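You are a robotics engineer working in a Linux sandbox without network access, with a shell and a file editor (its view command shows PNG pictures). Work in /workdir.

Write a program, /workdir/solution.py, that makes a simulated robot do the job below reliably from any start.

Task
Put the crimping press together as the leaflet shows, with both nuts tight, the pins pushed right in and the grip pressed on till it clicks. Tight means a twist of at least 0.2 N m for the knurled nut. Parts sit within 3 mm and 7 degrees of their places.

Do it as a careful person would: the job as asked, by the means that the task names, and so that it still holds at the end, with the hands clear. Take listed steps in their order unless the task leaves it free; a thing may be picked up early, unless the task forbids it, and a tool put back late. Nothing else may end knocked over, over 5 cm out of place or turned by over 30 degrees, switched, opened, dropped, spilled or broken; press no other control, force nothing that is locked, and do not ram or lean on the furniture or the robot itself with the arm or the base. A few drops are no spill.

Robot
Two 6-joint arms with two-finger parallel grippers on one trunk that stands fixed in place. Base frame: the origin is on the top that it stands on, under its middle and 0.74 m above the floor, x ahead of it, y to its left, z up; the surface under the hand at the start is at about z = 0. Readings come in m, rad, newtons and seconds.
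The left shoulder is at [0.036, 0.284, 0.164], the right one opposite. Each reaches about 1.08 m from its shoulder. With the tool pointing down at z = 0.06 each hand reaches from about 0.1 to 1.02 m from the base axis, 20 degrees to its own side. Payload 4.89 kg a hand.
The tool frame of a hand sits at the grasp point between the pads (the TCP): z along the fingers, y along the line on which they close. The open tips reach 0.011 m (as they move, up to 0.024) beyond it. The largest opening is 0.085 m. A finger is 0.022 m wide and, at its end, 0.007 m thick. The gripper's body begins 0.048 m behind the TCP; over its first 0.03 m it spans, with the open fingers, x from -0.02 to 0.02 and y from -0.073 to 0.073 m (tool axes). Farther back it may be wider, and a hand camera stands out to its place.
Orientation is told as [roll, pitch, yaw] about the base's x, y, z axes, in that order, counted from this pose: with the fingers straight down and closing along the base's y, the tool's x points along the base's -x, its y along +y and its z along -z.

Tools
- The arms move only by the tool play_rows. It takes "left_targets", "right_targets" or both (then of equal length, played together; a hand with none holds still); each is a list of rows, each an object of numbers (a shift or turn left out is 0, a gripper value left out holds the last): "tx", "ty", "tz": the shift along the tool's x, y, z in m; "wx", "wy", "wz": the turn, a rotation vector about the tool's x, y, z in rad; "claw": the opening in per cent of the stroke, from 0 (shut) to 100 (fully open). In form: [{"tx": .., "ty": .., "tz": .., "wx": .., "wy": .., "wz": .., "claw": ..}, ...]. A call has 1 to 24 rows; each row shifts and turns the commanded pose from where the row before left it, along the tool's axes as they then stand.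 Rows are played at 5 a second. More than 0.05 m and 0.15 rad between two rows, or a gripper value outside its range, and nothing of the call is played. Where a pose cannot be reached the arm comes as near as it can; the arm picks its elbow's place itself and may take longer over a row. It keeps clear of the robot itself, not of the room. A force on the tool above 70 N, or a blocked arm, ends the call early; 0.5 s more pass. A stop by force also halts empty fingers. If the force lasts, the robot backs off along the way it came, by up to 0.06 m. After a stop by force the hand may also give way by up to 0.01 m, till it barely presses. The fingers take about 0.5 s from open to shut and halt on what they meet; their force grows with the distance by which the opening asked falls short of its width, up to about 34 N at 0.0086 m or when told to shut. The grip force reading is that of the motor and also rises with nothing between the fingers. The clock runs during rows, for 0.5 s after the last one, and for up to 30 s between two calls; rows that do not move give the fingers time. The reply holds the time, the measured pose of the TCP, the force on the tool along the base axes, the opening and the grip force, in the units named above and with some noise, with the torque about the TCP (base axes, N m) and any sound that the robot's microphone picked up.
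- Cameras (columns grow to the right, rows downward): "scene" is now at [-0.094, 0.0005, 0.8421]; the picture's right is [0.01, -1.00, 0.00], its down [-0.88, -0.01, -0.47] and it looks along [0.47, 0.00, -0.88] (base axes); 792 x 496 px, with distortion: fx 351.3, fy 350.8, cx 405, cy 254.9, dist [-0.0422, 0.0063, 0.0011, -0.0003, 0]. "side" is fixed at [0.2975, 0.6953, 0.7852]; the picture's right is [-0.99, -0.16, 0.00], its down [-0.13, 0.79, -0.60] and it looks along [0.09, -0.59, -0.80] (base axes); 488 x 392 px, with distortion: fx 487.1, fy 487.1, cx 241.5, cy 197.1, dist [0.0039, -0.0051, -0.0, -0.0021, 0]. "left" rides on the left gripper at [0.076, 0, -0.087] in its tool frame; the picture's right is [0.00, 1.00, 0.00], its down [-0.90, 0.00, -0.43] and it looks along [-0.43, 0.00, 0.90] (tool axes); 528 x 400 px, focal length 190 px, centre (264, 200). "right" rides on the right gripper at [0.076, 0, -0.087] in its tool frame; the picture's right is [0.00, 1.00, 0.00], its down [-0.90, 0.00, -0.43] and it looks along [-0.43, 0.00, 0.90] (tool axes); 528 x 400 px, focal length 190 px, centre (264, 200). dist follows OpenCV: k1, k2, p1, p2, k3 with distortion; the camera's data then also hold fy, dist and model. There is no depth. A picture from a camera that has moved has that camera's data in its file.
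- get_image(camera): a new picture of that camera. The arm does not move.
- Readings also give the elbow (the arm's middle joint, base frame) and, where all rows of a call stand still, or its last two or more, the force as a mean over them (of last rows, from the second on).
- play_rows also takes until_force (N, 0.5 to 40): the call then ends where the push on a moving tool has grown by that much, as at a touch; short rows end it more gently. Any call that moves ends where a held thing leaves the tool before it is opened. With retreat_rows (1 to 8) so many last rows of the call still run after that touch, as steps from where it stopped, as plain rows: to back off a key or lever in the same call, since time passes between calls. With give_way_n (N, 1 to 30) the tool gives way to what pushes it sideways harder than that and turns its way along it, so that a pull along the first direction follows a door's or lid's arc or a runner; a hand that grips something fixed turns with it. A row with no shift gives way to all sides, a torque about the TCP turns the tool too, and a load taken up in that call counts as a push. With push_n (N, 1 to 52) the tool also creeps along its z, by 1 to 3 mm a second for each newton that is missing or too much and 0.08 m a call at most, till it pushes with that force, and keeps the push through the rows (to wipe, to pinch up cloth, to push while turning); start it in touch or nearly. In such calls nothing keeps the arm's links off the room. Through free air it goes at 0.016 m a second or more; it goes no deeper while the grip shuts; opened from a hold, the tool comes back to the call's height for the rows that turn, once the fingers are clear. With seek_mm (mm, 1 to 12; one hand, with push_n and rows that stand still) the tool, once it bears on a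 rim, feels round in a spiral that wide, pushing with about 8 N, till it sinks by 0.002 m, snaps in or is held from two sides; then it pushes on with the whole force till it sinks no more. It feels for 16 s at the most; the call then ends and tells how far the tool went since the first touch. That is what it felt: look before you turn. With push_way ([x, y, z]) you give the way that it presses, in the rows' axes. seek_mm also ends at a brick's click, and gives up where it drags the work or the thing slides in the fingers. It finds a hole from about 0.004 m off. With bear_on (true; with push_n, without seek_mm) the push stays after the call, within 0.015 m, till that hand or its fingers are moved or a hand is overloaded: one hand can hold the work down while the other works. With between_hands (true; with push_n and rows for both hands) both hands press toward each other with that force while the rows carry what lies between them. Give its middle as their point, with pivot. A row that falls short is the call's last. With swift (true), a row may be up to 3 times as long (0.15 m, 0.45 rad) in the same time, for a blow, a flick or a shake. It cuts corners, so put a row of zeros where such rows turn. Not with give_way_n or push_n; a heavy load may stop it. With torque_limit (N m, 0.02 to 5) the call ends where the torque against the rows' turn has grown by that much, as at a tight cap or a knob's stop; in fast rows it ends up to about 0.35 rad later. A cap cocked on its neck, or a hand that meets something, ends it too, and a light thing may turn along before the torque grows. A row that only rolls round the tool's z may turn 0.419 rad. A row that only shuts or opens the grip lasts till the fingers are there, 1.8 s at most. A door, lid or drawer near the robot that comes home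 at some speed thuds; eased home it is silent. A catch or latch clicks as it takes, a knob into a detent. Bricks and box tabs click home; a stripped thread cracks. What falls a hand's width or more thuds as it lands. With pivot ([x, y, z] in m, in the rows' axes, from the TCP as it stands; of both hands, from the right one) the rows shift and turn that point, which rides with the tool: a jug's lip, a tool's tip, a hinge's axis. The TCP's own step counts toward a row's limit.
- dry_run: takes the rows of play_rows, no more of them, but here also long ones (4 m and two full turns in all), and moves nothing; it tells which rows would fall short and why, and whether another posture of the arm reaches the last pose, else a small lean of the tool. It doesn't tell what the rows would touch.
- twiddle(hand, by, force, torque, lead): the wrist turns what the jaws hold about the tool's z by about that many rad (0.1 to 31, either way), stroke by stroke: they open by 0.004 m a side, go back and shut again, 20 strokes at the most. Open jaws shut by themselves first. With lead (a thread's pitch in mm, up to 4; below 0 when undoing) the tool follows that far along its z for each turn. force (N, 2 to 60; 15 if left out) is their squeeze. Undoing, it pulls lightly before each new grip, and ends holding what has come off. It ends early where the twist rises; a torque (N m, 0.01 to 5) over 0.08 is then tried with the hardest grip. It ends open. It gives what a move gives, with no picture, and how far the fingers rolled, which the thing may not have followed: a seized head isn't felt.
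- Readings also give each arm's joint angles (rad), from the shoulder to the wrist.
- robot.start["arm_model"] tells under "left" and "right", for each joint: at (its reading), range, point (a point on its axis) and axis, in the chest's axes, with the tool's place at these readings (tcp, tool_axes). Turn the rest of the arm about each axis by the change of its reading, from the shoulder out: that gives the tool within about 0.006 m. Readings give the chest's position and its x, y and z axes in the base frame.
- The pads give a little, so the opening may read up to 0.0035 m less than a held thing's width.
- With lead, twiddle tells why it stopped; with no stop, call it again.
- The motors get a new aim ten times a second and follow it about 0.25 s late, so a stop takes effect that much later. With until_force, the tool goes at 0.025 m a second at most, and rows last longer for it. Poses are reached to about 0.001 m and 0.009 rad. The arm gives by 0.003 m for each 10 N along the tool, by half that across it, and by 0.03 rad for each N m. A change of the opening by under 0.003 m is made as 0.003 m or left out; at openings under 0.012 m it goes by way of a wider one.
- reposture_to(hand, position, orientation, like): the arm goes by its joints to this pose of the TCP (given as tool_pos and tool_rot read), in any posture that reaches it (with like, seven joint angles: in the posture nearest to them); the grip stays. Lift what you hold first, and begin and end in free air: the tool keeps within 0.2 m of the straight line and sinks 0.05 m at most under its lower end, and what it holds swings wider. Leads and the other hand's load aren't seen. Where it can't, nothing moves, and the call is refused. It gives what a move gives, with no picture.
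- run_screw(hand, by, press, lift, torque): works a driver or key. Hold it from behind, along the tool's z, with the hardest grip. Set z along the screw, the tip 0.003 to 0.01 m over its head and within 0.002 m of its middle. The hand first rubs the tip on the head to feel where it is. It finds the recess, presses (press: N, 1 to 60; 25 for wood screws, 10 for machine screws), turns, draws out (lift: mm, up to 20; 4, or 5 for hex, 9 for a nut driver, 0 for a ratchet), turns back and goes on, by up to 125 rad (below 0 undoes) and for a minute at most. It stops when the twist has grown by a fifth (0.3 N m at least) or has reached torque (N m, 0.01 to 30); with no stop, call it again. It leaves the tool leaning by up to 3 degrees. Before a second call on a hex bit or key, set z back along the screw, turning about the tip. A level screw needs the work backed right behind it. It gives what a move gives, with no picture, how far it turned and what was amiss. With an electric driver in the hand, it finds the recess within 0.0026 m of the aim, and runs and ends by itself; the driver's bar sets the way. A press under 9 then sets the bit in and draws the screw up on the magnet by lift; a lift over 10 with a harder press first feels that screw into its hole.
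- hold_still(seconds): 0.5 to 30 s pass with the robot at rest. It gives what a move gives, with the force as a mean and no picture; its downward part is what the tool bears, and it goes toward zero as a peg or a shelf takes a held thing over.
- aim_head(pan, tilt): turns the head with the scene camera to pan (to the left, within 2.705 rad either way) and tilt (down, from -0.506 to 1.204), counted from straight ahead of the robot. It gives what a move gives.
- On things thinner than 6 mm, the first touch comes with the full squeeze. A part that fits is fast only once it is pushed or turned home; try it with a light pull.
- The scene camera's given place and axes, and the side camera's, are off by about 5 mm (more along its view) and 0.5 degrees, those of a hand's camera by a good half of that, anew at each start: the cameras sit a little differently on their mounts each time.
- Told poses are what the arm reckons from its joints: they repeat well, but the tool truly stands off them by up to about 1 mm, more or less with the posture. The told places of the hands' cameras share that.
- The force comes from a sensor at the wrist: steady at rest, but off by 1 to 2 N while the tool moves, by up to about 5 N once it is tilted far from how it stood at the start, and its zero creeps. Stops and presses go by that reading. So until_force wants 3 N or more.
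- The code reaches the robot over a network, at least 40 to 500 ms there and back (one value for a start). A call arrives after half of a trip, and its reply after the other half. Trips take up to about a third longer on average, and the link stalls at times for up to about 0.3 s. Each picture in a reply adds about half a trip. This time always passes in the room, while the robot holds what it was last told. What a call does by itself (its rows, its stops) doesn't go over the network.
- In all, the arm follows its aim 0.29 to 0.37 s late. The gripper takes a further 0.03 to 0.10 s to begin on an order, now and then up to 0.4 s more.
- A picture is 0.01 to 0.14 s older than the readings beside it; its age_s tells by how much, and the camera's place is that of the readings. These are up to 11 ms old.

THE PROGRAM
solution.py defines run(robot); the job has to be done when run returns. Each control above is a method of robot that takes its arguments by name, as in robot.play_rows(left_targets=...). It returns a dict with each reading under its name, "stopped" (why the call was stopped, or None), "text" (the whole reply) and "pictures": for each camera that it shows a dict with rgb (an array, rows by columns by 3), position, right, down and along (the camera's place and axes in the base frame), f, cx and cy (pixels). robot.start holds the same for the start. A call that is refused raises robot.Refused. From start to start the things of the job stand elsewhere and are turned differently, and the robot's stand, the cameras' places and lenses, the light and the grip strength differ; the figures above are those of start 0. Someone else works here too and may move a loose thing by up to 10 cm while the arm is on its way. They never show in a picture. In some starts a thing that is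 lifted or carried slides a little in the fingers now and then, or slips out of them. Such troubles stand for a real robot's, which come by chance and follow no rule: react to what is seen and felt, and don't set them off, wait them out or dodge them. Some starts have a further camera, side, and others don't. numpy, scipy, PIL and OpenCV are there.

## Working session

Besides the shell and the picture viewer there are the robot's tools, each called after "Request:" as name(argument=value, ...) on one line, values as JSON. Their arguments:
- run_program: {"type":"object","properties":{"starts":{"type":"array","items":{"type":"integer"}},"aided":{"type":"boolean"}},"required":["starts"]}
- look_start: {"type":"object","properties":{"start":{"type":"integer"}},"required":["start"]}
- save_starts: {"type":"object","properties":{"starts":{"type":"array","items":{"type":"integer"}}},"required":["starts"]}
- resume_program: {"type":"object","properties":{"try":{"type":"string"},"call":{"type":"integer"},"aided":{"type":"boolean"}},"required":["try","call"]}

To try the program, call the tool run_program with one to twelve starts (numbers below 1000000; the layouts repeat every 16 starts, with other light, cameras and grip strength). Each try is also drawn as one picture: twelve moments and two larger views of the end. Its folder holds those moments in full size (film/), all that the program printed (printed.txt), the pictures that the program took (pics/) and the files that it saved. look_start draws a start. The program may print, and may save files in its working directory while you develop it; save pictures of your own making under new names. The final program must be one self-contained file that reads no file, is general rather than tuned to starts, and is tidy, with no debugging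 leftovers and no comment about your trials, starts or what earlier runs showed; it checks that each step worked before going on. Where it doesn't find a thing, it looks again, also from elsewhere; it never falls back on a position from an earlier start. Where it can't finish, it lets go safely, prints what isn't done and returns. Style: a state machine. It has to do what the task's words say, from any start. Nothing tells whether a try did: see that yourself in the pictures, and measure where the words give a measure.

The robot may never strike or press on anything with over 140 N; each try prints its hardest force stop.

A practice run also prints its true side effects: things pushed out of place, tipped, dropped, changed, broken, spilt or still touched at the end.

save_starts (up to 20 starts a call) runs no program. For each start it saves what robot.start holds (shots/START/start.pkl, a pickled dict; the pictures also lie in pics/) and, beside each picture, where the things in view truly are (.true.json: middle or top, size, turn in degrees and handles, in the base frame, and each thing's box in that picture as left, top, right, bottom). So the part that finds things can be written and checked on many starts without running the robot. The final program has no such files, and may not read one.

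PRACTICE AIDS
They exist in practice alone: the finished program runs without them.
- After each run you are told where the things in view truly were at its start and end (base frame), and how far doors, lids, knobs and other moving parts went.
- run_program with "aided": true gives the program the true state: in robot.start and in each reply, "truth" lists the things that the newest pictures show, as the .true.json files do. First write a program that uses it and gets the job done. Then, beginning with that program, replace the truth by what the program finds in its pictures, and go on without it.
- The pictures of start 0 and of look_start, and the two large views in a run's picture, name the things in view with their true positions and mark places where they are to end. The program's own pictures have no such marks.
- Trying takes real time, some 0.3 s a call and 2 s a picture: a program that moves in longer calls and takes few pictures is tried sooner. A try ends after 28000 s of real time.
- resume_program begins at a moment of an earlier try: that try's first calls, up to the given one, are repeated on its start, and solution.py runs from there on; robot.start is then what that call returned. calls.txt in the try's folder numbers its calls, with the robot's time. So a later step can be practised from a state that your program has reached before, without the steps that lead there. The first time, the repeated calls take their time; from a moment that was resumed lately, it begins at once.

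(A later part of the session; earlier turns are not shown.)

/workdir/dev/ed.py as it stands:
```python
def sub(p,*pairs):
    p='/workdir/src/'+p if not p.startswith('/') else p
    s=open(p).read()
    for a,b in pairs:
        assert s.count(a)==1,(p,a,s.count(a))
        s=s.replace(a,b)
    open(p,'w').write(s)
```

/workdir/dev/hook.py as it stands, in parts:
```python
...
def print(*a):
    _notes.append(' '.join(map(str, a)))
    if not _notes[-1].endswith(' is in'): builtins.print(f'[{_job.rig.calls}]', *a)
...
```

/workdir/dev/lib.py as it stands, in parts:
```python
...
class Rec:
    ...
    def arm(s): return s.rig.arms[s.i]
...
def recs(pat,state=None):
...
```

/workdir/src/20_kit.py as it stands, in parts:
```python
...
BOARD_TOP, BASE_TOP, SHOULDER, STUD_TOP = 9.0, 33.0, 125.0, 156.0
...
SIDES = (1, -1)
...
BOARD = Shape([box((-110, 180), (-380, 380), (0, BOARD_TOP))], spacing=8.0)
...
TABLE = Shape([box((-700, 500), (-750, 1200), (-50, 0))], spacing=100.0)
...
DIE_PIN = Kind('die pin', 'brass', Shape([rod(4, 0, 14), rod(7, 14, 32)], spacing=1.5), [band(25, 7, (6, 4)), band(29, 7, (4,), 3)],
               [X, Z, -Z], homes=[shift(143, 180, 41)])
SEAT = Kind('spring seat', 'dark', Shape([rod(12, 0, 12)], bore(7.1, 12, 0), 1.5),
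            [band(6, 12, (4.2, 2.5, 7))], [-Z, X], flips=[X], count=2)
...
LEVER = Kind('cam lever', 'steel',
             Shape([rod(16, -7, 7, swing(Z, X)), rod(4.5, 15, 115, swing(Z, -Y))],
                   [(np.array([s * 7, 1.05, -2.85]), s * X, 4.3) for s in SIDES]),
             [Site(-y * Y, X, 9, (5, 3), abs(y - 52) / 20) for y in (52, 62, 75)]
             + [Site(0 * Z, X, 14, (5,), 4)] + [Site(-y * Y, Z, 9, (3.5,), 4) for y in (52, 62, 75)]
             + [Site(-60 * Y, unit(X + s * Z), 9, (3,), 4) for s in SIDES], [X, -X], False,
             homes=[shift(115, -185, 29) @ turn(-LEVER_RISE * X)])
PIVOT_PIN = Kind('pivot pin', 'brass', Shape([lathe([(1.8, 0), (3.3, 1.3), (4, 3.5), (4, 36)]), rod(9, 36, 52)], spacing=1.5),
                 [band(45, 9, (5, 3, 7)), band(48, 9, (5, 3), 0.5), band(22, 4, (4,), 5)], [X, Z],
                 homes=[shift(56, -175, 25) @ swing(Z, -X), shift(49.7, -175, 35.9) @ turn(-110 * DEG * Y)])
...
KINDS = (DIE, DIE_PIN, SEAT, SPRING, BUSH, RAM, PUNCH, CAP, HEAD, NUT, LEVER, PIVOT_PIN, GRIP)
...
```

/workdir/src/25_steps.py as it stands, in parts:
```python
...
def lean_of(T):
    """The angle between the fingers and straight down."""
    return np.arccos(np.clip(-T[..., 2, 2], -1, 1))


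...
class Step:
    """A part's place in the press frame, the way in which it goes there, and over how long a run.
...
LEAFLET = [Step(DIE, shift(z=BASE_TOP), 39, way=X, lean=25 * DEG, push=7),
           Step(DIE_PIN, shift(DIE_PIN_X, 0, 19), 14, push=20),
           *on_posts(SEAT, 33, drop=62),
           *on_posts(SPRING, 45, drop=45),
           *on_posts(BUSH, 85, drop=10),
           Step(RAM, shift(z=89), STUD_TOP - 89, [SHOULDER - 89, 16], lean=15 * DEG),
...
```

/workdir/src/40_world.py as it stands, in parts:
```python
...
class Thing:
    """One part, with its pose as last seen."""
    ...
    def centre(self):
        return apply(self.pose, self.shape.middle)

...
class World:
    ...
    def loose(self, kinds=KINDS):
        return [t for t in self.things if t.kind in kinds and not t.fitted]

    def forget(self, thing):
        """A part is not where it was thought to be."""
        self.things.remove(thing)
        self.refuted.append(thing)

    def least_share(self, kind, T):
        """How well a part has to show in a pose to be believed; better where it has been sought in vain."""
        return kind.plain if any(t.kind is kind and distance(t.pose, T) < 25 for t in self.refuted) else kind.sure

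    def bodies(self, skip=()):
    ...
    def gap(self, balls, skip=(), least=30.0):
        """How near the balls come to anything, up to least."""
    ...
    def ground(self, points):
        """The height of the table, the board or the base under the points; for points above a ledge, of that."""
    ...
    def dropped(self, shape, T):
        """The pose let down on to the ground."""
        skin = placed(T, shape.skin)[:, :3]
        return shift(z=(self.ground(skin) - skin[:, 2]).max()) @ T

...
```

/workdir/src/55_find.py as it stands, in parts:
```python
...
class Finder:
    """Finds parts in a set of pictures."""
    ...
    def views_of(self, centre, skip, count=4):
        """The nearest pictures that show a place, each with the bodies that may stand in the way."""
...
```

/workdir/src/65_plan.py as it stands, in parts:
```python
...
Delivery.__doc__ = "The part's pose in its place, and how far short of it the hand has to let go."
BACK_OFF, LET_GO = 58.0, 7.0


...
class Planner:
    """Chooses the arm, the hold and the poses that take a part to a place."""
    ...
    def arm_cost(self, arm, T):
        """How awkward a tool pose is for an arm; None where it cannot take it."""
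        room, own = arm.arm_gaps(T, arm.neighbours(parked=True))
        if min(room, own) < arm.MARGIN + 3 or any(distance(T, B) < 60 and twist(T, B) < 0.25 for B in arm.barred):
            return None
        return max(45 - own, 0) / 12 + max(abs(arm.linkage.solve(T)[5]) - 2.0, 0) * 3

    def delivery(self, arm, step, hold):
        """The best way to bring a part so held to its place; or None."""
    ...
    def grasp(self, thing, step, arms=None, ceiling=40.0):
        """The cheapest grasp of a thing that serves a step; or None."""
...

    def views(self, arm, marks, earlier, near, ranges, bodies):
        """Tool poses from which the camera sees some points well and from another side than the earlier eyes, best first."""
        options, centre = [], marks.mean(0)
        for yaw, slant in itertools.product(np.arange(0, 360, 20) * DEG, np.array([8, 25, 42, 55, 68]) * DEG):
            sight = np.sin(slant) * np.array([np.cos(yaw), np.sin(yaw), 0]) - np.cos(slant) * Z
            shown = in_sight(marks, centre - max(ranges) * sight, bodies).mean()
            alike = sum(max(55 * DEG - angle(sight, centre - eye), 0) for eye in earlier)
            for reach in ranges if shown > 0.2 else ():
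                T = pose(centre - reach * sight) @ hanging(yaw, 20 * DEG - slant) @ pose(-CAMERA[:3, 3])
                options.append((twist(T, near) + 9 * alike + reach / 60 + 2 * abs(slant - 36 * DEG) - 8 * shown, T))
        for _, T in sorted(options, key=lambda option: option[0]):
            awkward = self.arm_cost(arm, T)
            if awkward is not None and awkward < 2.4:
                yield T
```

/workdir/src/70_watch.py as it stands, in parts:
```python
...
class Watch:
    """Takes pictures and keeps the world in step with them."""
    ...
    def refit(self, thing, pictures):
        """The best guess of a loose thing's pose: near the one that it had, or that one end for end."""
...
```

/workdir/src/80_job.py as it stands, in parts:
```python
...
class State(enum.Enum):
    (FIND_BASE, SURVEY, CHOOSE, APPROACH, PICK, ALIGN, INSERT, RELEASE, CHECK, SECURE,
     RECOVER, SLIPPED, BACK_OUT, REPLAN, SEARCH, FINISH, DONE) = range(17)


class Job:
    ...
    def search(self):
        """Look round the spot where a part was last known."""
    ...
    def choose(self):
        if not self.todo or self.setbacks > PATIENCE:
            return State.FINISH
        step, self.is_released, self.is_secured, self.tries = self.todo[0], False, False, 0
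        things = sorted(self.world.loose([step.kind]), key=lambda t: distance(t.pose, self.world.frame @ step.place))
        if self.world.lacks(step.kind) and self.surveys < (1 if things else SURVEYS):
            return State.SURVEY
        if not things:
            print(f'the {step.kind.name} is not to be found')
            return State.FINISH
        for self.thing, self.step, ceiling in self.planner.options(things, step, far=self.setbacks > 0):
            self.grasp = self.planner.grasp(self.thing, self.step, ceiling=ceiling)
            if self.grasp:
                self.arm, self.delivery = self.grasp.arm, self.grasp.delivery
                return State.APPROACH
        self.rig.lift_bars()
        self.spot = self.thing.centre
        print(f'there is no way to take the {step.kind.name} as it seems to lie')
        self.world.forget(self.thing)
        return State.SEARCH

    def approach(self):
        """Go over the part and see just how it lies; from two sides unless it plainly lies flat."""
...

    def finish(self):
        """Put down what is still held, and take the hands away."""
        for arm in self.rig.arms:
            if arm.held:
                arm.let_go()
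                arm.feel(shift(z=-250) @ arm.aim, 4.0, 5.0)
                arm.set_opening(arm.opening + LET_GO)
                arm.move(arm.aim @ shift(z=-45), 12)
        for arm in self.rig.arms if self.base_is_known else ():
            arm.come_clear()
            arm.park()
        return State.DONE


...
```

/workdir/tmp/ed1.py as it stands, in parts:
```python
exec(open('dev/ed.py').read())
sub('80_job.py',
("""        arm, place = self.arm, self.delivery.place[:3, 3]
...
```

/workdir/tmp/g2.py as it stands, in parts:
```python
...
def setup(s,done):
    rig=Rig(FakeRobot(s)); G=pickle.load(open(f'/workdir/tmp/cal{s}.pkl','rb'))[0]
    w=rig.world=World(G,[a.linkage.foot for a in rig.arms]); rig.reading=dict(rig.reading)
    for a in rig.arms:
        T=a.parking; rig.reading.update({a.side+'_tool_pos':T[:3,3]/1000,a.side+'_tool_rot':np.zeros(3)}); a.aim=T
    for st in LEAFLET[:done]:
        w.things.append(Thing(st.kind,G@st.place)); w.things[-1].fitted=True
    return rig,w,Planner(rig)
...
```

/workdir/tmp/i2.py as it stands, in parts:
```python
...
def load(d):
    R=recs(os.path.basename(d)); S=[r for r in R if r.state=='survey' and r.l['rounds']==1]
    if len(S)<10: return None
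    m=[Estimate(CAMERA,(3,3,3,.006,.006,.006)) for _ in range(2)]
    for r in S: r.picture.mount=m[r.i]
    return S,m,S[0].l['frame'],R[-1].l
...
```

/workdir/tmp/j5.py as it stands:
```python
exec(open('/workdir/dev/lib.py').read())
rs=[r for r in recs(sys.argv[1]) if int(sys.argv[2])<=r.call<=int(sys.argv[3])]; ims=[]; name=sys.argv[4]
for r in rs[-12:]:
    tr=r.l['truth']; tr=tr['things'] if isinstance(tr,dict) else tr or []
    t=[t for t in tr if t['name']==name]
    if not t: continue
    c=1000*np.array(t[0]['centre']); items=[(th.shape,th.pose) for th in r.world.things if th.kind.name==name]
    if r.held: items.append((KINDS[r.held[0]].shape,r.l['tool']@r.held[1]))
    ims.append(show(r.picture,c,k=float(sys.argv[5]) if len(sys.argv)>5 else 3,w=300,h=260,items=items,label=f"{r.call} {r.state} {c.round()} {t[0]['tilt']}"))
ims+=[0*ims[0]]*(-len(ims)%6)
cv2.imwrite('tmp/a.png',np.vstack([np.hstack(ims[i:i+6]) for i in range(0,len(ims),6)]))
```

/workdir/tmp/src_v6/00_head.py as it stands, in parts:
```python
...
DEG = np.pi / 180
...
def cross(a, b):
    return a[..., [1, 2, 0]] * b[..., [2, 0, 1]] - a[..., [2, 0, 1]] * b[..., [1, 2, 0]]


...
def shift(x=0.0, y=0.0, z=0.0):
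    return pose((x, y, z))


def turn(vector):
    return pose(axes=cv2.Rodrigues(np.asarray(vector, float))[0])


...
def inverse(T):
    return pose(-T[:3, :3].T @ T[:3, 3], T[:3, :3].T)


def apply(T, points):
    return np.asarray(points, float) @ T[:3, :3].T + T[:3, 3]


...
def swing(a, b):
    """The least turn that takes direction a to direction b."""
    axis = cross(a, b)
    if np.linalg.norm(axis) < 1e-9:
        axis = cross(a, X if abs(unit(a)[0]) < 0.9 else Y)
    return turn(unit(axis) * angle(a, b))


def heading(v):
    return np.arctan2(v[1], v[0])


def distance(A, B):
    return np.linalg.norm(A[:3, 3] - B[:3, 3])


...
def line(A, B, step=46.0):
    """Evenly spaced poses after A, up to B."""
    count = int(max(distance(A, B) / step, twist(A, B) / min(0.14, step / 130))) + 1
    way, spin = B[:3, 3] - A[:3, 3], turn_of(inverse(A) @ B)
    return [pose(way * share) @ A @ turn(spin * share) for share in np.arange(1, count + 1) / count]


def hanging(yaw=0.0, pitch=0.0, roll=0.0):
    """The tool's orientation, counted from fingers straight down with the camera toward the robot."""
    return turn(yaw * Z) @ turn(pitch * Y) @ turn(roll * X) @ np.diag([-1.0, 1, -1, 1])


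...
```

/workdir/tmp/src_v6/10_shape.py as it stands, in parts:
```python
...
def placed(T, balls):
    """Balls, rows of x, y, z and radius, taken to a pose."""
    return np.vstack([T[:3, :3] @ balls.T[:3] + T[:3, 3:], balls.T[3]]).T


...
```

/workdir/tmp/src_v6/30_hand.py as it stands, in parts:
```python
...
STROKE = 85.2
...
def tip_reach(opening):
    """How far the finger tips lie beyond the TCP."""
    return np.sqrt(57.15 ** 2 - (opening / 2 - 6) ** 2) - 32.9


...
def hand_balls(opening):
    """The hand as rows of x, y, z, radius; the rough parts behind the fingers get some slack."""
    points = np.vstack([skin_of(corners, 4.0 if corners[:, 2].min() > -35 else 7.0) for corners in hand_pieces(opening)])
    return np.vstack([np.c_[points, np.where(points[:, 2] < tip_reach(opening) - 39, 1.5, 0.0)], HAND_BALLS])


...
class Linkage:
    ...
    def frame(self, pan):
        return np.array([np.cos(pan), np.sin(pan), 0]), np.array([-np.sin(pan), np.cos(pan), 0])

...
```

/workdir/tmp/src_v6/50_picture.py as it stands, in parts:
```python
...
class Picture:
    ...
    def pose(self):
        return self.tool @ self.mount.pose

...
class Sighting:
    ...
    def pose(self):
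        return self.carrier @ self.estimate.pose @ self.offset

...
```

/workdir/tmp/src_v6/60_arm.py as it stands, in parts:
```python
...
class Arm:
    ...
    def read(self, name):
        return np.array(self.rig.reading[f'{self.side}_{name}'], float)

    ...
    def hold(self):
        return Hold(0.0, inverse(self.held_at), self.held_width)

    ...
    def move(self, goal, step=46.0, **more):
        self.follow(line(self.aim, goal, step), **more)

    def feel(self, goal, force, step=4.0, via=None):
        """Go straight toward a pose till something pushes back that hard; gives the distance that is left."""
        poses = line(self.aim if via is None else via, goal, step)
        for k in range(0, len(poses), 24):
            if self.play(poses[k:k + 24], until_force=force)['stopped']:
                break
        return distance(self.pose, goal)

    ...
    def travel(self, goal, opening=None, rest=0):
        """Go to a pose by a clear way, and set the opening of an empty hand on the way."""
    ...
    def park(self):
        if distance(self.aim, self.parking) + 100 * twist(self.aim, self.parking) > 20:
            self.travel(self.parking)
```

Request:
run_program(starts=[128,129,132,133,137,138], aided=true)

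```text
start 128: the program ran to its end; ended at 892 s after 408 calls; force stops 0; side effects: none; picture: runs/025_start128/film.png
truly, at the start (base frame, m): anvil die middle [0.225, 0.086, 0.02], turned 84.0 degrees; die pin middle [0.463, 0.215, 0.057], turned -90.0 degrees; spring seat middle [0.222, 0.377, 0.015], turned -91.0 degrees; return spring middle [0.279, -0.133, 0.029], turned -119.0 degrees; guide bush middle [0.392, -0.013, 0.019], turned 88.0 degrees; spring seat middle [0.243, 0.325, 0.015], turned -141.0 degrees; return spring middle [0.329, 0.178, 0.029], turned -148.0 degrees; guide bush middle [0.438, 0.164, 0.019], turned -158.0 degrees; ram plate middle [0.392, 0.407, 0.017], turned -6.0 degrees; crimping punch middle [0.537, 0.284, 0.007], turned -117.0 degrees; thrust cap middle [0.224, -0.278, 0.025], turned -80.0 degrees; press head middle [0.472, 0.008, 0.029], turned -93.0 degrees; cam lever middle [0.435, -0.196, 0.047], turned -90.0 degrees; pivot pin middle [0.35, -0.14, 0.025], turned -90.0 degrees; knurled nut middle [0.2, -0.133, 0.01], turned -70.0 degrees; knurled nut middle [0.317, -0.19, 0.017], turned -26.0 degrees
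truly, at the end (base frame, m): anvil die middle [0.32, 0.035, 0.044], turned 90.0 degrees; die pin middle [0.294, 0.035, 0.035], turned -75.0 degrees; spring seat middle [0.32, -0.041, 0.039], turned -62.0 degrees; return spring middle [0.32, -0.04, 0.065], turned -144.0 degrees; guide bush middle [0.32, -0.041, 0.094], turned 121.0 degrees; spring seat middle [0.32, 0.111, 0.039], turned -100.0 degrees; return spring middle [0.32, 0.111, 0.065], turned -110.0 degrees; guide bush middle [0.32, 0.111, 0.094], turned 173.0 degrees; ram plate middle [0.32, 0.036, 0.097], turned -90.0 degrees; crimping punch middle [0.32, 0.036, 0.089], turned -139.0 degrees; thrust cap middle [0.32, 0.035, 0.124], turned -122.0 degrees; press head middle [0.32, 0.036, 0.145], turned -90.0 degrees; cam lever middle [0.32, -0.01, 0.173], turned -90.0 degrees; pivot pin middle [0.346, -0.14, 0.027], turned -90.0 degrees; knurled nut middle [0.32, 0.111, 0.146], turned -119.0 degrees; knurled nut middle [0.32, -0.041, 0.146], turned -77.0 degrees
[279] the knurled nut has slid in the fingers
[377] DROP cam lever 3 9 [ 436. -194.  226.]
[380] TRUE [([398, -212, 15], 91)]
[381] ALIGN: the cam lever slipped from the fingers
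[408] not done: pivot pin, grip
[408] clock 891.3 real 2008 cpu 115

start 129: the program ran to its end; ended at 1251 s after 583 calls; force stops 0; side effects: none; picture: runs/025_start129/film.png
truly, at the start (base frame, m): anvil die middle [0.211, 0.154, 0.02], turned -65.0 degrees; die pin middle [0.463, 0.115, 0.057], turned -90.0 degrees; spring seat middle [0.314, 0.106, 0.015], turned -71.0 degrees; return spring middle [0.447, 0.264, 0.029], turned 167.0 degrees; guide bush middle [0.424, 0.125, 0.019], turned 151.0 degrees; spring seat middle [0.274, 0.151, 0.015], turned 67.0 degrees; return spring middle [0.325, 0.157, 0.029], turned -90.0 degrees; guide bush middle [0.449, 0.071, 0.019], turned 48.0 degrees; ram plate middle [0.256, 0.299, 0.017], turned 153.0 degrees; crimping punch middle [0.428, 0.176, 0.034], turned -176.0 degrees; thrust cap middle [0.213, -0.417, 0.025], turned 155.0 degrees; press head middle [0.395, -0.056, 0.029], turned 92.0 degrees; cam lever middle [0.435, -0.297, 0.047], turned -90.0 degrees; pivot pin middle [0.35, -0.24, 0.025], turned -90.0 degrees; knurled nut middle [0.199, -0.205, 0.009], turned -30.0 degrees; knurled nut middle [0.255, -0.28, 0.017], turned -90.0 degrees
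truly, at the end (base frame, m): anvil die middle [0.32, -0.065, 0.044], turned -90.0 degrees; die pin middle [0.294, -0.065, 0.035], turned -77.0 degrees; spring seat middle [0.32, 0.011, 0.039], turned -35.0 degrees; return spring middle [0.321, -0.141, 0.065], turned -95.0 degrees; guide bush middle [0.32, -0.141, 0.094], turned 149.0 degrees; spring seat middle [0.32, -0.141, 0.039], turned 106.0 degrees; return spring middle [0.321, 0.012, 0.065], turned -71.0 degrees; guide bush middle [0.32, 0.011, 0.094], turned 133.0 degrees; ram plate middle [0.32, -0.065, 0.097], turned 90.0 degrees; crimping punch middle [0.32, -0.065, 0.089], turned -160.0 degrees; thrust cap middle [0.32, -0.065, 0.124], turned 124.0 degrees; press head middle [0.319, -0.065, 0.145], turned -90.0 degrees; cam lever middle [0.406, -0.286, 0.02], turned 87.0 degrees; pivot pin middle [0.345, -0.24, 0.027], turned -90.0 degrees; knurled nut middle [0.32, 0.011, 0.146], turned -88.0 degrees; knurled nut middle [0.32, -0.141, 0.146], turned -129.0 degrees
[58] DROP die pin 11 11 [288. -64.  86.]
[61] TRUE [([294, -65, 35], 0)]
[62] ALIGN: the die pin slipped from the fingers
[70] the die pin has to be put in anew
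[146] ALIGN: the return spring slipped from the fingers
[219] ALIGN: the ram plate slipped from the fingers
[430] DROP cam lever 7 9 [ 343. -151.  226.]
[433] TRUE [([406, -286, 20], 96)]
[434] ALIGN: the cam lever slipped from the fingers
[484] there is no way to take the cam lever as it seems to lie
[582] the cam lever is not to be found
[583] not done: cam lever, pivot pin, grip
[583] clock 1251.0 real 2808 cpu 183

start 132: the program ran to its end; ended at 1213 s after 477 calls; force stops 0; side effects: none; picture: runs/025_start132/film.png
truly, at the start (base frame, m): anvil die middle [0.202, 0.155, 0.02], turned 71.0 degrees; die pin middle [0.413, 0.115, 0.057], turned -90.0 degrees; spring seat middle [0.449, 0.206, 0.015], turned 158.0 degrees; return spring middle [0.484, 0.262, 0.011], turned 87.0 degrees; guide bush middle [0.351, -0.123, 0.019], turned 146.0 degrees; spring seat middle [0.389, 0.248, 0.015], turned 18.0 degrees; return spring middle [0.186, 0.253, 0.029], turned 0.0 degrees; guide bush middle [0.409, 0.081, 0.019], turned 66.0 degrees; ram plate middle [0.31, 0.339, 0.015], turned 109.0 degrees; crimping punch middle [0.263, 0.102, 0.034], turned 58.0 degrees; thrust cap middle [0.261, -0.418, 0.025], turned -103.0 degrees; press head middle [0.4, -0.065, 0.029], turned -90.0 degrees; cam lever middle [0.385, -0.297, 0.047], turned -90.0 degrees; pivot pin middle [0.3, -0.24, 0.025], turned -90.0 degrees; knurled nut middle [0.238, -0.216, 0.017], turned -176.0 degrees; knurled nut middle [0.205, -0.28, 0.017], turned -90.0 degrees
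truly, at the end (base frame, m): anvil die middle [0.27, -0.065, 0.044], turned 90.0 degrees; die pin middle [0.244, -0.065, 0.035], turned -61.0 degrees; spring seat middle [0.27, 0.011, 0.039], turned 163.0 degrees; return spring middle [0.27, -0.141, 0.065], turned -169.0 degrees; guide bush middle [0.27, 0.011, 0.094], turned 103.0 degrees; spring seat middle [0.27, -0.142, 0.039], turned 30.0 degrees; return spring middle [0.269, 0.011, 0.065], turned 72.0 degrees; guide bush middle [0.27, -0.141, 0.094], turned 161.0 degrees; ram plate middle [0.27, -0.065, 0.097], turned 90.0 degrees; crimping punch middle [0.271, -0.065, 0.089], turned 87.0 degrees; thrust cap middle [0.271, -0.065, 0.124], turned -112.0 degrees; press head middle [0.271, -0.066, 0.145], turned -90.0 degrees; cam lever middle [0.271, -0.112, 0.173], turned -95.0 degrees; pivot pin middle [0.285, -0.24, 0.023], turned -85.0 degrees; knurled nut middle [0.27, 0.011, 0.146], turned 143.0 degrees; knurled nut middle [0.27, -0.141, 0.146], turned -161.0 degrees
[162] the guide bush is not where it was
[370] DROP cam lever 9 9 [ 269. -114.  226.]
[373] TRUE [([343, -216, 25], 82)]
[374] ALIGN: the cam lever slipped from the fingers
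[424] the cam lever has slid in the fingers
[477] not done: pivot pin, grip
[477] clock 1212.8 real 2658 cpu 190

start 133: the program ran to its end; ended at 509 s after 177 calls; force stops 0; side effects: none; picture: runs/025_start133/film.png
truly, at the start (base frame, m): anvil die middle [0.275, 0.205, 0.02], turned -179.0 degrees; die pin middle [0.463, 0.215, 0.057], turned -90.0 degrees; spring seat middle [0.211, 0.008, 0.015], turned 168.0 degrees; return spring middle [0.235, 0.055, 0.029], turned 1.0 degrees; guide bush middle [0.491, 0.168, 0.019], turned 37.0 degrees; spring seat middle [0.423, 0.3, 0.015], turned 160.0 degrees; return spring middle [0.228, 0.135, 0.029], turned 123.0 degrees; guide bush middle [0.389, 0.18, 0.019], turned 42.0 degrees; ram plate middle [0.3, 0.403, 0.017], turned -49.0 degrees; crimping punch middle [0.199, 0.251, 0.025], turned 69.0 degrees; thrust cap middle [0.27, -0.272, 0.025], turned 25.0 degrees; press head middle [0.45, 0.035, 0.029], turned -90.0 degrees; cam lever middle [0.435, -0.197, 0.047], turned -90.0 degrees; pivot pin middle [0.35, -0.14, 0.025], turned -90.0 degrees; knurled nut middle [0.309, -0.097, 0.017], turned 107.0 degrees; knurled nut middle [0.245, -0.17, 0.017], turned 145.0 degrees
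truly, at the end (base frame, m): anvil die middle [0.32, 0.035, 0.044], turned -90.0 degrees; die pin middle [0.451, 0.188, 0.016], turned -104.0 degrees; spring seat middle [0.211, 0.008, 0.015], turned 168.0 degrees; return spring middle [0.235, 0.055, 0.029], turned 1.0 degrees; guide bush middle [0.491, 0.168, 0.019], turned 37.0 degrees; spring seat middle [0.423, 0.3, 0.015], turned 160.0 degrees; return spring middle [0.228, 0.135, 0.029], turned 123.0 degrees; guide bush middle [0.389, 0.18, 0.019], turned 42.0 degrees; ram plate middle [0.3, 0.403, 0.017], turned -49.0 degrees; crimping punch middle [0.199, 0.251, 0.025], turned 69.0 degrees; thrust cap middle [0.27, -0.272, 0.025], turned 25.0 degrees; press head middle [0.45, 0.035, 0.029], turned -90.0 degrees; cam lever middle [0.435, -0.197, 0.047], turned -90.0 degrees; pivot pin middle [0.35, -0.14, 0.025], turned -90.0 degrees; knurled nut middle [0.309, -0.097, 0.017], turned 106.0 degrees; knurled nut middle [0.245, -0.17, 0.017], turned 145.0 degrees
[37] PICK: the fingers missed the anvil die
[73] DROP die pin 6 11 [324.  58. 162.]
[76] TRUE [([451, 188, 16], 90)]
[77] ALIGN: the die pin slipped from the fingers
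[86] there is no way to take the die pin as it seems to lie
[92] there is no way to take the die pin as it seems to lie
[99] there is no way to take the die pin as it seems to lie
[106] there is no way to take the die pin as it seems to lie
[113] there is no way to take the die pin as it seems to lie
[120] there is no way to take the die pin as it seems to lie
[127] there is no way to take the die pin as it seems to lie
[134] there is no way to take the die pin as it seems to lie
[141] there is no way to take the die pin as it seems to lie
[148] there is no way to take the die pin as it seems to lie
[155] there is no way to take the die pin as it seems to lie
[162] there is no way to take the die pin as it seems to lie
[169] there is no way to take the die pin as it seems to lie
[177] not done: die pin, spring seat, spring seat, return spring, return spring, guide bush, guide bush, ram plate, crimping punch, thrust cap, press head, knurled nut, knurled nut, cam lever, pivot pin, grip
[177] clock 508.8 real 831 cpu 171

start 137: the program ran to its end; ended at 1675 s after 692 calls; force stops 0; side effects: none; picture: runs/025_start137/film.png
truly, at the start (base frame, m): anvil die middle [0.226, 0.312, 0.02], turned -65.0 degrees; die pin middle [0.463, 0.165, 0.057], turned -90.0 degrees; spring seat middle [0.234, 0.183, 0.015], turned -126.0 degrees; return spring middle [0.325, 0.145, 0.029], turned -90.0 degrees; guide bush middle [0.392, 0.176, 0.019], turned 105.0 degrees; spring seat middle [0.217, 0.056, 0.015], turned -28.0 degrees; return spring middle [0.218, 0.236, 0.029], turned -32.0 degrees; guide bush middle [0.404, 0.099, 0.019], turned 44.0 degrees; ram plate middle [0.385, 0.342, 0.017], turned 179.0 degrees; crimping punch middle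 [0.283, 0.123, 0.034], turned 140.0 degrees; thrust cap middle [0.287, -0.275, 0.025], turned -89.0 degrees; press head middle [0.45, -0.015, 0.029], turned -90.0 degrees; cam lever middle [0.435, -0.247, 0.047], turned -90.0 degrees; pivot pin middle [0.35, -0.19, 0.025], turned -90.0 degrees; knurled nut middle [0.2, -0.19, 0.011], turned 124.0 degrees; knurled nut middle [0.196, -0.236, 0.013], turned 89.0 degrees
truly, at the end (base frame, m): anvil die middle [0.32, -0.015, 0.044], turned 90.0 degrees; die pin middle [0.294, -0.015, 0.035], turned -65.0 degrees; spring seat middle [0.32, -0.091, 0.039], turned -109.0 degrees; return spring middle [0.321, 0.061, 0.065], turned -74.0 degrees; guide bush middle [0.32, -0.091, 0.094], turned 120.0 degrees; spring seat middle [0.32, 0.061, 0.039], turned 11.0 degrees; return spring middle [0.32, -0.092, 0.065], turned 1.0 degrees; guide bush middle [0.32, 0.061, 0.094], turned 75.0 degrees; ram plate middle [0.319, -0.015, 0.097], turned 90.0 degrees; crimping punch middle [0.32, -0.015, 0.089], turned 168.0 degrees; thrust cap middle [0.32, -0.015, 0.124], turned -99.0 degrees; press head middle [0.319, -0.015, 0.145], turned -90.0 degrees; cam lever middle [0.248, -0.345, 0.015], turned -62.0 degrees; pivot pin middle [0.346, -0.19, 0.027], turned -90.0 degrees; knurled nut middle [0.32, 0.061, 0.146], turned 89.0 degrees; knurled nut middle [0.32, -0.091, 0.146], turned 19.0 degrees
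[61] DROP die pin 3 11 [413.  98. 161.]
[64] TRUE [([463, 165, 57], 0)]
[65] ALIGN: the die pin slipped from the fingers
[281] the knurled nut has slid in the fingers
[402] DROP cam lever 4 9 [ 412. -211.  227.]
[405] TRUE [([394, -246, 15], 91)]
[406] ALIGN: the cam lever slipped from the fingers
[692] not done: cam lever, pivot pin, grip
[692] clock 1675.2 real 3297 cpu 268

start 138: the program ran to its end; ended at 911 s after 433 calls; force stops 0; side effects: none; picture: runs/025_start138/film.png
truly, at the start (base frame, m): anvil die middle [0.199, 0.094, 0.017], turned -90.0 degrees; die pin middle [0.463, 0.065, 0.057], turned -90.0 degrees; spring seat middle [0.288, 0.124, 0.015], turned -120.0 degrees; return spring middle [0.231, -0.136, 0.029], turned -108.0 degrees; guide bush middle [0.412, 0.063, 0.019], turned -40.0 degrees; spring seat middle [0.214, 0.224, 0.015], turned -21.0 degrees; return spring middle [0.282, 0.031, 0.029], turned 16.0 degrees; guide bush middle [0.438, 0.007, 0.019], turned -76.0 degrees; ram plate middle [0.331, 0.222, 0.017], turned 35.0 degrees; crimping punch middle [0.51, 0.199, 0.025], turned 96.0 degrees; thrust cap middle [0.281, -0.421, 0.025], turned 165.0 degrees; press head middle [0.45, -0.115, 0.029], turned -90.0 degrees; cam lever middle [0.435, -0.346, 0.047], turned -90.0 degrees; pivot pin middle [0.35, -0.29, 0.025], turned -90.0 degrees; knurled nut middle [0.22, -0.237, 0.017], turned -95.0 degrees; knurled nut middle [0.212, -0.323, 0.017], turned 117.0 degrees
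truly, at the end (base frame, m): anvil die middle [0.32, -0.115, 0.044], turned -90.0 degrees; die pin middle [0.294, -0.115, 0.035], turned 20.0 degrees; spring seat middle [0.321, -0.038, 0.039], turned -97.0 degrees; return spring middle [0.32, -0.19, 0.065], turned -147.0 degrees; guide bush middle [0.32, -0.191, 0.094], turned -12.0 degrees; spring seat middle [0.32, -0.19, 0.039], turned 12.0 degrees; return spring middle [0.321, -0.038, 0.065], turned 48.0 degrees; guide bush middle [0.32, -0.039, 0.094], turned -17.0 degrees; ram plate middle [0.321, -0.115, 0.097], turned -90.0 degrees; crimping punch middle [0.32, -0.115, 0.089], turned 112.0 degrees; thrust cap middle [0.32, -0.114, 0.124], turned 152.0 degrees; press head middle [0.32, -0.114, 0.145], turned -91.0 degrees; cam lever middle [0.32, -0.16, 0.173], turned -92.0 degrees; pivot pin middle [0.346, -0.29, 0.027], turned -90.0 degrees; knurled nut middle [0.32, -0.038, 0.146], turned -164.0 degrees; knurled nut middle [0.32, -0.19, 0.146], turned 54.0 degrees
[63] DROP die pin 5 11 [356. -62. 162.]
[66] TRUE [([440, 28, 25], 0)]
[67] ALIGN: the die pin slipped from the fingers
[396] DROP cam lever 6 9 [ 365. -238.  226.]
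[399] TRUE [([486, -357, 15], 91)]
[400] ALIGN: the cam lever slipped from the fingers
[425] the cam lever has slid in the fingers
[433] not done: pivot pin, grip
[433] clock 911.3 real 2303 cpu 116
```

```bash
cd /workdir && grep -n "" runs/025_start133/notes.txt | sed -n 1,12p | cut -c1-160; cat > tmp/j7.py <<'E'
src=open('/workdir/tmp/g2.py').read().split("if __name__")[0]; exec(src)
st=Step(LEVER,LEVER.homes[0],14,drop=12)
for s in (2,4,5,10):
  rig,w,P=setup(s,14); w.things.append(Thing(PIVOT_PIN,w.frame@PIVOT_PIN.homes[1]))
  for down,_ in LEVER.downs[:1]:
    for spot,yaw in [((-20,-270,0),1),((0,220,0),2.5)]:
        T=w.dropped(LEVER.shape,w.frame@pose(spot)@turn(yaw*Z)@swing(down,-Z)@pose(-LEVER.shape.middle)); th=Thing(LEVER,T); w.things.append(th); t=time.time()
        g=P.grasp(th,st,ceiling=45); w.things.remove(th)
        print(s,down,g and (g.arm.side,round(g.cost),round(lean_of(g.pick)/DEG),round(lean_of(g.delivery.place@g.hold.tool)/DEG),g.delivery.short,g.hold.tool[:3,3]),round(time.time()-t),flush=True)
E
OMP_NUM_THREADS=1 timeout 500 python3 tmp/j7.py
```

```text
1:  [30 50s] survey [320.22  35.24   0.17] lacks []
2:  [30 50s] == anvil die  left cost 2.2 hold 0.0 lean 0->0 short 0.0 [275. 204.  20.]
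3:  [34 86s] refit 1 210 0.6 [-0.18  1.14 -0.22] 0.0 True
4:  [37 91s] grip 0.0 24 <[ 0.3  -0.19 -0.17] [ 1  4 -3]> [ 0.  -0.3  0.6] 24.5
5:PICK: the fingers missed the anvil die
6:  [45 105s] gone anvil die [275.08 205.46  19.79] -0.25 [281.01 203.15  18.13]
7:  [45 105s] search [275.08 205.46  19.79] lacks []
8:  [45 105s] == anvil die  left cost 2.5 hold 0.0 lean 0->0 short 0.0 [370. 227.  20.]
9:  [49 116s] refit 2 429 0.62 [ 0.14 -0.46 -0.04] 0.0 True
10:  [52 122s] grip 24.1 24 <[-0.52  0.36  0.52] [ 2  1 -3]> [-0.1 -0.2  1.1] 30.9
11:  [55 130s] TRUE held [-0.01 -0.7  -0.11] tilt 0 0.2
12:  [55 130s] frame 0.41 [0.42 0.1  0.28] [ 0.16 -0.01 -0.23]
2 [ 1.   -0.03 -0.  ] ('right', 33, 61, 73, np.int64(0), array([-18.04, -90.25,   0.  ])) 5
2 [ 1.   -0.03 -0.  ] None 5
4 [ 1.   -0.03 -0.  ] None 3
4 [ 1.   -0.03 -0.  ] None 5
5 [ 1.   -0.03 -0.  ] None 5
5 [ 1.   -0.03 -0.  ] ('left', 30, 61, 73, np.int64(4), array([-17.29, -65.95,   0.  ])) 4
10 [ 1.   -0.03 -0.  ] ('right', 27, 61, 73, np.int64(4), array([-17.29, -65.95,   0.  ])) 2
10 [ 1.   -0.03 -0.  ] ('right', 34, 51, 75, np.int64(0), array([-20.42, -86.89,   0.  ])) 5
```

```bash
cd /workdir && sed -n '/DROP cam/,$p' runs/025_start129/notes.txt | cut -c1-150; OMP_NUM_THREADS=1 python3 tmp/j5.py 025_start129 435 484 "cam lever" 1.6
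```

```text
DROP cam lever 7 9 [ 343. -151.  226.]
  [431 926s] TRUE [([406, -286, 20], 96)]
TRUE [([406, -286, 20], 96)]
ALIGN: the cam lever slipped from the fingers
  [442 946s] gone pivot pin [ 350.35 -240.65   24.41] 0.4 [ 346.45 -239.67   26.86]
  [442 946s] search [ 343.24 -148.25  206.38] lacks ['cam lever']
  [478 1009s] survey [320.34 -64.85  -0.01] lacks []
  [478 1009s] == cam lever  right cost 27.9 hold 5.4 lean 56->75 short 0.0 [ 407. -282.   21.]
  [484 1034s] refit 2 57 0.07 [-0.28 -4.08 -3.28] 13.9 False
there is no way to take the cam lever as it seems to lie
  [491 1052s] search [ 406.67 -286.24   17.45] lacks ['cam lever']
  [522 1113s] survey [320.34 -64.85  -0.01] lacks ['cam lever']
  [552 1176s] survey [320.34 -64.85  -0.01] lacks ['cam lever']
  [582 1234s] survey [320.34 -64.85  -0.01] lacks ['cam lever']
the cam lever is not to be found
not done: cam lever, pivot pin, grip
```

View /workdir/tmp/a.png

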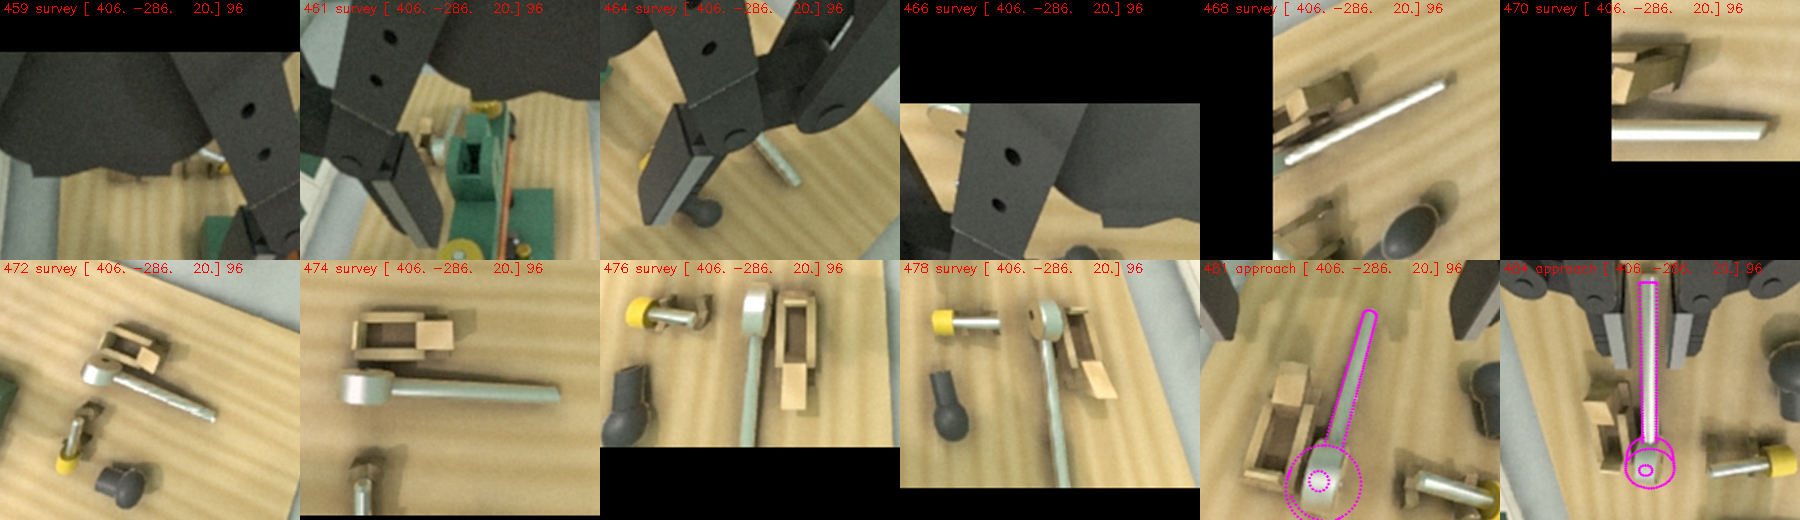

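```bash
cd /workdir && python3 - <<'E'
exec(open('dev/ed.py').read())
sub('20_kit.py',("for s in SIDES], [X, -X], False,","for s in SIDES], [X, -X, -Z, Z], False,"))
sub('65_plan.py',
('''    def views(self, arm''','''    def shoves(self, thing):
        """Ways to push a part into the open with the shut fingers, as (arm, start, end), those that free it most first."""
        world, options = self.world, []
        skin, fingers = placed(shift(z=1.5) @ thing.pose, thing.shape.skin), hand_balls(0)
        touch = np.r_[thing.centre[:2], world.ground(thing.centre) + 3 + tip_reach(0)]
        for way in (turn(bearing * DEG * Z)[:3, 0] for bearing in range(0, 360, 15)):
            if min(world.gap(placed(pose(d * way), skin), [thing], 1.0) for d in range(10, SHOVE + 1, 8)) < -1:
                continue
            goal = thing.centre + SHOVE * way
            room = world.gap(np.array([[*goal, 0.0]]), [thing, BOARD, TABLE], 80.0) - abs(apply(inverse(world.frame), goal)[1]) / 20
            behind = ((touch - skin[:, :3]) @ way).max() + 16
            for aside, quarter in itertools.product((0, 6, -6), range(4)):
                start = pose(touch - behind * way + aside * cross(Z, way)) @ hanging(heading(way) + quarter * np.pi / 2)
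                options.append((abs(aside) + 3 * abs(heading(-start[:3, 0])) - room, start, pose((SHOVE + 5) * way) @ start))
        for _, start, end in sorted(options, key=lambda option: option[0]):
            if (all(world.gap(placed(shift(z=up) @ start, fingers), least=2.0) > 1.5 for up in (0, 15, 30))
                    and all(world.gap(placed(T, fingers), [thing], 2.0) > 1.5 for T in line(start, end, 10))):
                yield from ((arm, start, end) for arm in self.rig.arms if None not in (self.arm_cost(arm, start), self.arm_cost(arm, end)))

    def views(self, arm'''),
("BACK_OFF, LET_GO = 58.0, 7.0\n","BACK_OFF, LET_GO, SHOVE = 58.0, 7.0, 50\n"))
sub('80_job.py',
("     RECOVER, SLIPPED, BACK_OUT, REPLAN, SEARCH, FINISH, DONE) = range(17)","     RECOVER, SLIPPED, BACK_OUT, REPLAN, SEARCH, SHOVE, FINISH, DONE) = range(18)"),
('''        self.world.forget(self.thing)
        return State.SEARCH

    def approach''','''        if self.world.was_sought(self.thing.kind, self.thing.pose):
            return State.SHOVE
        self.world.forget(self.thing)
        return State.SEARCH

    def approach'''),
('''    def finish(self):
''','''    def shove(self):
        """Push a part that cannot be taken where it lies into the open."""
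        thing = self.thing
        for arm, start, end in itertools.islice(self.planner.shoves(thing), int(self.world.ground(thing.centre) <= BASE_TOP)):
            self.arm = arm
            arm.other.park()
            arm.travel(shift(z=30) @ start, 0.1)
            if arm.feel(start, 4.0) < 2:
                arm.feel(end, 6.0)
                self.spot = thing.centre + (arm.pose - start)[:3, 3]
            arm.move(shift(z=45) @ arm.pose, 12)
            arm.travel(arm.parking, STROKE)
        self.world.forget(thing)
        return State.SEARCH

    def finish(self):
'''))
sub('40_world.py',
('''    def least_share(self, kind, T):
        """How well a part has to show in a pose to be believed; better where it has been sought in vain."""
        return kind.plain if any(t.kind is kind and distance(t.pose, T) < 25 for t in self.refuted) else kind.sure
''','''    def was_sought(self, kind, T):
        """Whether the robot has gone for such a part near that pose in vain."""
        return any(t.kind is kind and distance(t.pose, T) < 25 for t in self.refuted)

    def least_share(self, kind, T):
        """How well a part has to show in a pose to be believed."""
        return kind.plain if self.was_sought(kind, T) else kind.sure
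'''))
E
cat > tmp/j8.py <<'E'
exec(open('/workdir/dev/lib.py').read())
for pat,kind,c in [('025_start133',DIE_PIN,(451,188,16)),('023_start137',PIVOT_PIN,(303,-138,17)),('023_start141',SEAT,(94,-338,12)),('023_start130',PIVOT_PIN,(330,-273,17))]:
    snaps=pickle.load(open(f'/workdir/runs/{pat}/dev.pkl','rb'))['snaps']; r=recs(pat)[-1]; rig=r.rig; w=rig.world
    for sn in snaps:
        w.things=[]
        for k,T,flat,fitted in sn['things']: w.things.append(Thing(KINDS[k],T,flat)); w.things[-1].fitted=fitted
        th=[t for t in w.loose([kind]) if np.linalg.norm(t.centre-c)<8]
        if th: break
    for a in rig.arms: a.barred=[]; a.held=None
    th=th[0]; t=time.time(); P=Planner(rig); s=next(P.shoves(th),None)
    print(pat,sn['calls'],sn['done'],th.centre,s and (s[0].side,s[1][:3,3].round(),s[2][:3,3].round(),round(heading(-s[1][:3,0])/DEG)),round(time.time()-t,1))
    t=time.time()
    for _,st,ceil in P.options([th],LEAFLET[sn['done']],True):
        g=P.grasp(th,st,ceiling=ceil)
        if g: print('  grasp',type(st).__name__,round(g.cost),g.hold.width); break
    print('  ',round(time.time()-t,1))
E
OMP_NUM_THREADS=1 python3 tmp/j8.py;  OMP_NUM_THREADS=1 python3 - <<'E'
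exec(open('/workdir/dev/lib.py').read())
for a,b in [(435,442),(443,478),(485,491),(492,522)]:
    rs=[r for r in recs('025_start129') if a<=r.call<=b]; w=rs[-1].world; w.things=[t for t in w.things if t.kind is not LEVER]; n=len(w.things); t0=time.time()
    f=Finder(w,[r.picture for r in rs]); f.search([LEVER])
    print(len(rs),[(t.centre.round(),t.pose[2,:3],round(Watch(rs[-1].rig,None).refit(t,f.views_of(t.centre,[t])[0]).share,2)) for t in w.things[n:]],round(time.time()-t0,1))
E
```

```text
025_start133 86 1 [453.27 187.84  15.99] None 0.3
   8.3
023_start137 685 15 [ 304.26 -131.87   16.37] None 0.6
   3.2
023_start141 145 3 [  94.53 -339.24   12.27] None 3.1
   5.7
023_start130 528 15 [ 329.81 -272.84   16.53] ('left', array([ 357., -273.,   36.]), array([ 302., -273.,   36.]), 0) 0.2
  grasp Rest 10 8
   27.0
3 [(array([ 406., -286.,   20.]), array([0.  , 0.1 , 0.99]), np.float64(0.31))] 4.7
16 [(array([ 407., -285.,   20.]), array([-0. ,  0.1,  1. ]), np.float64(0.33))] 4.9
3 [(array([ 406., -285.,   19.]), array([0.  , 0.1 , 0.99]), np.float64(0.27))] 4.2
14 [(array([ 407., -286.,   20.]), array([0. , 0.1, 1. ]), np.float64(0.26))] 4.7
```

```bash
cd /workdir && python3 - <<'E'
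s=open('src/65_plan.py').read()
a=s.index('    def shoves('); b=s.index('    def views(')
s=s[:a]+'''    def shoves(self, thing):
        """Ways to push a part into the open with the shut fingers, as (arm, start, end), those that free it most first."""
        world, options, fingers = self.world, [], hand_balls(0)
        skin = placed(shift(z=1.5) @ thing.pose, thing.shape.skin)
        middle = np.r_[thing.centre[:2], world.ground(thing.centre) + 3 + tip_reach(0)]
        leeway = world.gap(skin, [thing], 0.0) - 1.5
        for way in (turn(bearing * DEG * Z)[:3, 0] for bearing in range(0, 360, 15)):
            if min(world.gap(placed(pose(d * way), skin), [thing], 1.0) for d in range(10, SHOVE + 1, 8)) < leeway:
                continue
            room = world.gap(np.array([[*thing.centre + SHOVE * way, 0.0]]), [thing, BOARD, TABLE], 60.0)
            for aside, quarter in itertools.product((0, 6, -6, 12, -12), range(4)):
                hand = pose(middle + aside * cross(Z, way)) @ hanging(heading(way) + quarter * np.pi / 2)
                across, along = ((skin[:, :3] - hand[:3, 3]) @ direction for direction in (cross(Z, way), way))
                touched = along[abs(across) < (4, 8)[quarter % 2]]
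                if len(touched):
                    start = pose((touched.min() - 16) * way) @ hand
                    options.append((2 * abs(aside) + 3 * abs(heading(-hand[:3, 0])) - room, start, pose((SHOVE + 5) * way) @ start))
        for _, start, end in sorted(options, key=lambda option: option[0]):
            if (all(world.gap(placed(shift(z=up) @ start, fingers), least=2.0) > 1.5 for up in (0, 15, 30))
                    and all(world.gap(placed(T, fingers), [thing], 2.0) > 1.5 for T in line(start, end, 10))):
                yield from ((arm, start, end) for arm in self.rig.arms if None not in (self.arm_cost(arm, start), self.arm_cost(arm, end)))

'''+s[b:]
open('src/65_plan.py','w').write(s)
E
sed -i 's/^    t=time.time()$/    if len(sys.argv)<2: continue/' tmp/j8.py; OMP_NUM_THREADS=1 python3 tmp/j8.py
```

```text
025_start133 86 1 [453.27 187.84  15.99] None 0.3
023_start137 685 15 [ 304.26 -131.87   16.37] None 0.7
023_start141 145 3 [  94.53 -339.24   12.27] None 2.7
023_start130 528 15 [ 329.81 -272.84   16.53] ('left', array([ 351., -273.,   36.]), array([ 296., -273.,   36.]), 0) 0.1
```

```bash
cd /workdir && cat >> tmp/j8.py <<'E'
E
cat > tmp/j9.py <<'E'
src=open('/workdir/tmp/j8.py').read().split("    th=th[0]")[0]
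src+='''    th=th[0]; skin=placed(shift(z=1.5)@th.pose,th.shape.skin); print(pat,apply(inverse(w.frame),th.centre),th.pose[:3,2],'ground',w.ground(th.centre),'gap',w.gap(skin,[th],5.0))
    print([round(min(w.gap(placed(pose(d*turn(b*DEG*Z)[:3,0]),skin),[th],1.0) for d in range(10,51,8))) for b in range(0,360,15)])
'''
exec(src)
E
OMP_NUM_THREADS=1 python3 tmp/j9.py; OMP_NUM_THREADS=1 python3 tmp/j5.py 025_start133 78 92 "die pin" 2
```

```text
025_start133 [133.1  152.57  15.75] [ 0.9  -0.44 -0.  ] ground 9.0 gap 0.2862034414183938
[-4, -10, -12, -12, -14, -14, -14, -13, -8, -6, -2, 0, 0, -7, 1, 1, 1, -1, -2, 1, -2, -7, -8, -7]
023_start137 [ -15.69 -116.62   16.47] [-0.99  0.04  0.15] ground 9.0 gap 1.6399732262207163
[1, -6, -12, -12, -12, -12, -12, -12, -12, -12, -10, 0, 1, 1, 1, 1, 1, 1, 1, -2, 1, 1, 1, 1]
023_start141 [-225.05 -274.26   12.51] [ 0.92 -0.39  0.  ] ground 0.0 gap 2.0519507932588885
[1, 1, 1, 1, 1, 1, 1, 1, 1, 1, 1, 1, 1, 1, 1, 1, 1, 1, 1, 1, 1, 1, 1, 1]
023_start130 [   9.44 -207.83   16.6 ] [-0.34  0.93  0.15] ground 9.0 gap 1.7644358572908292
[-2, -2, -2, -2, -2, -2, -1, 1, 1, 1, 1, 1, 1, 1, 1, 1, 1, -4, -8, -3, 1, 1, 1, 1]
```

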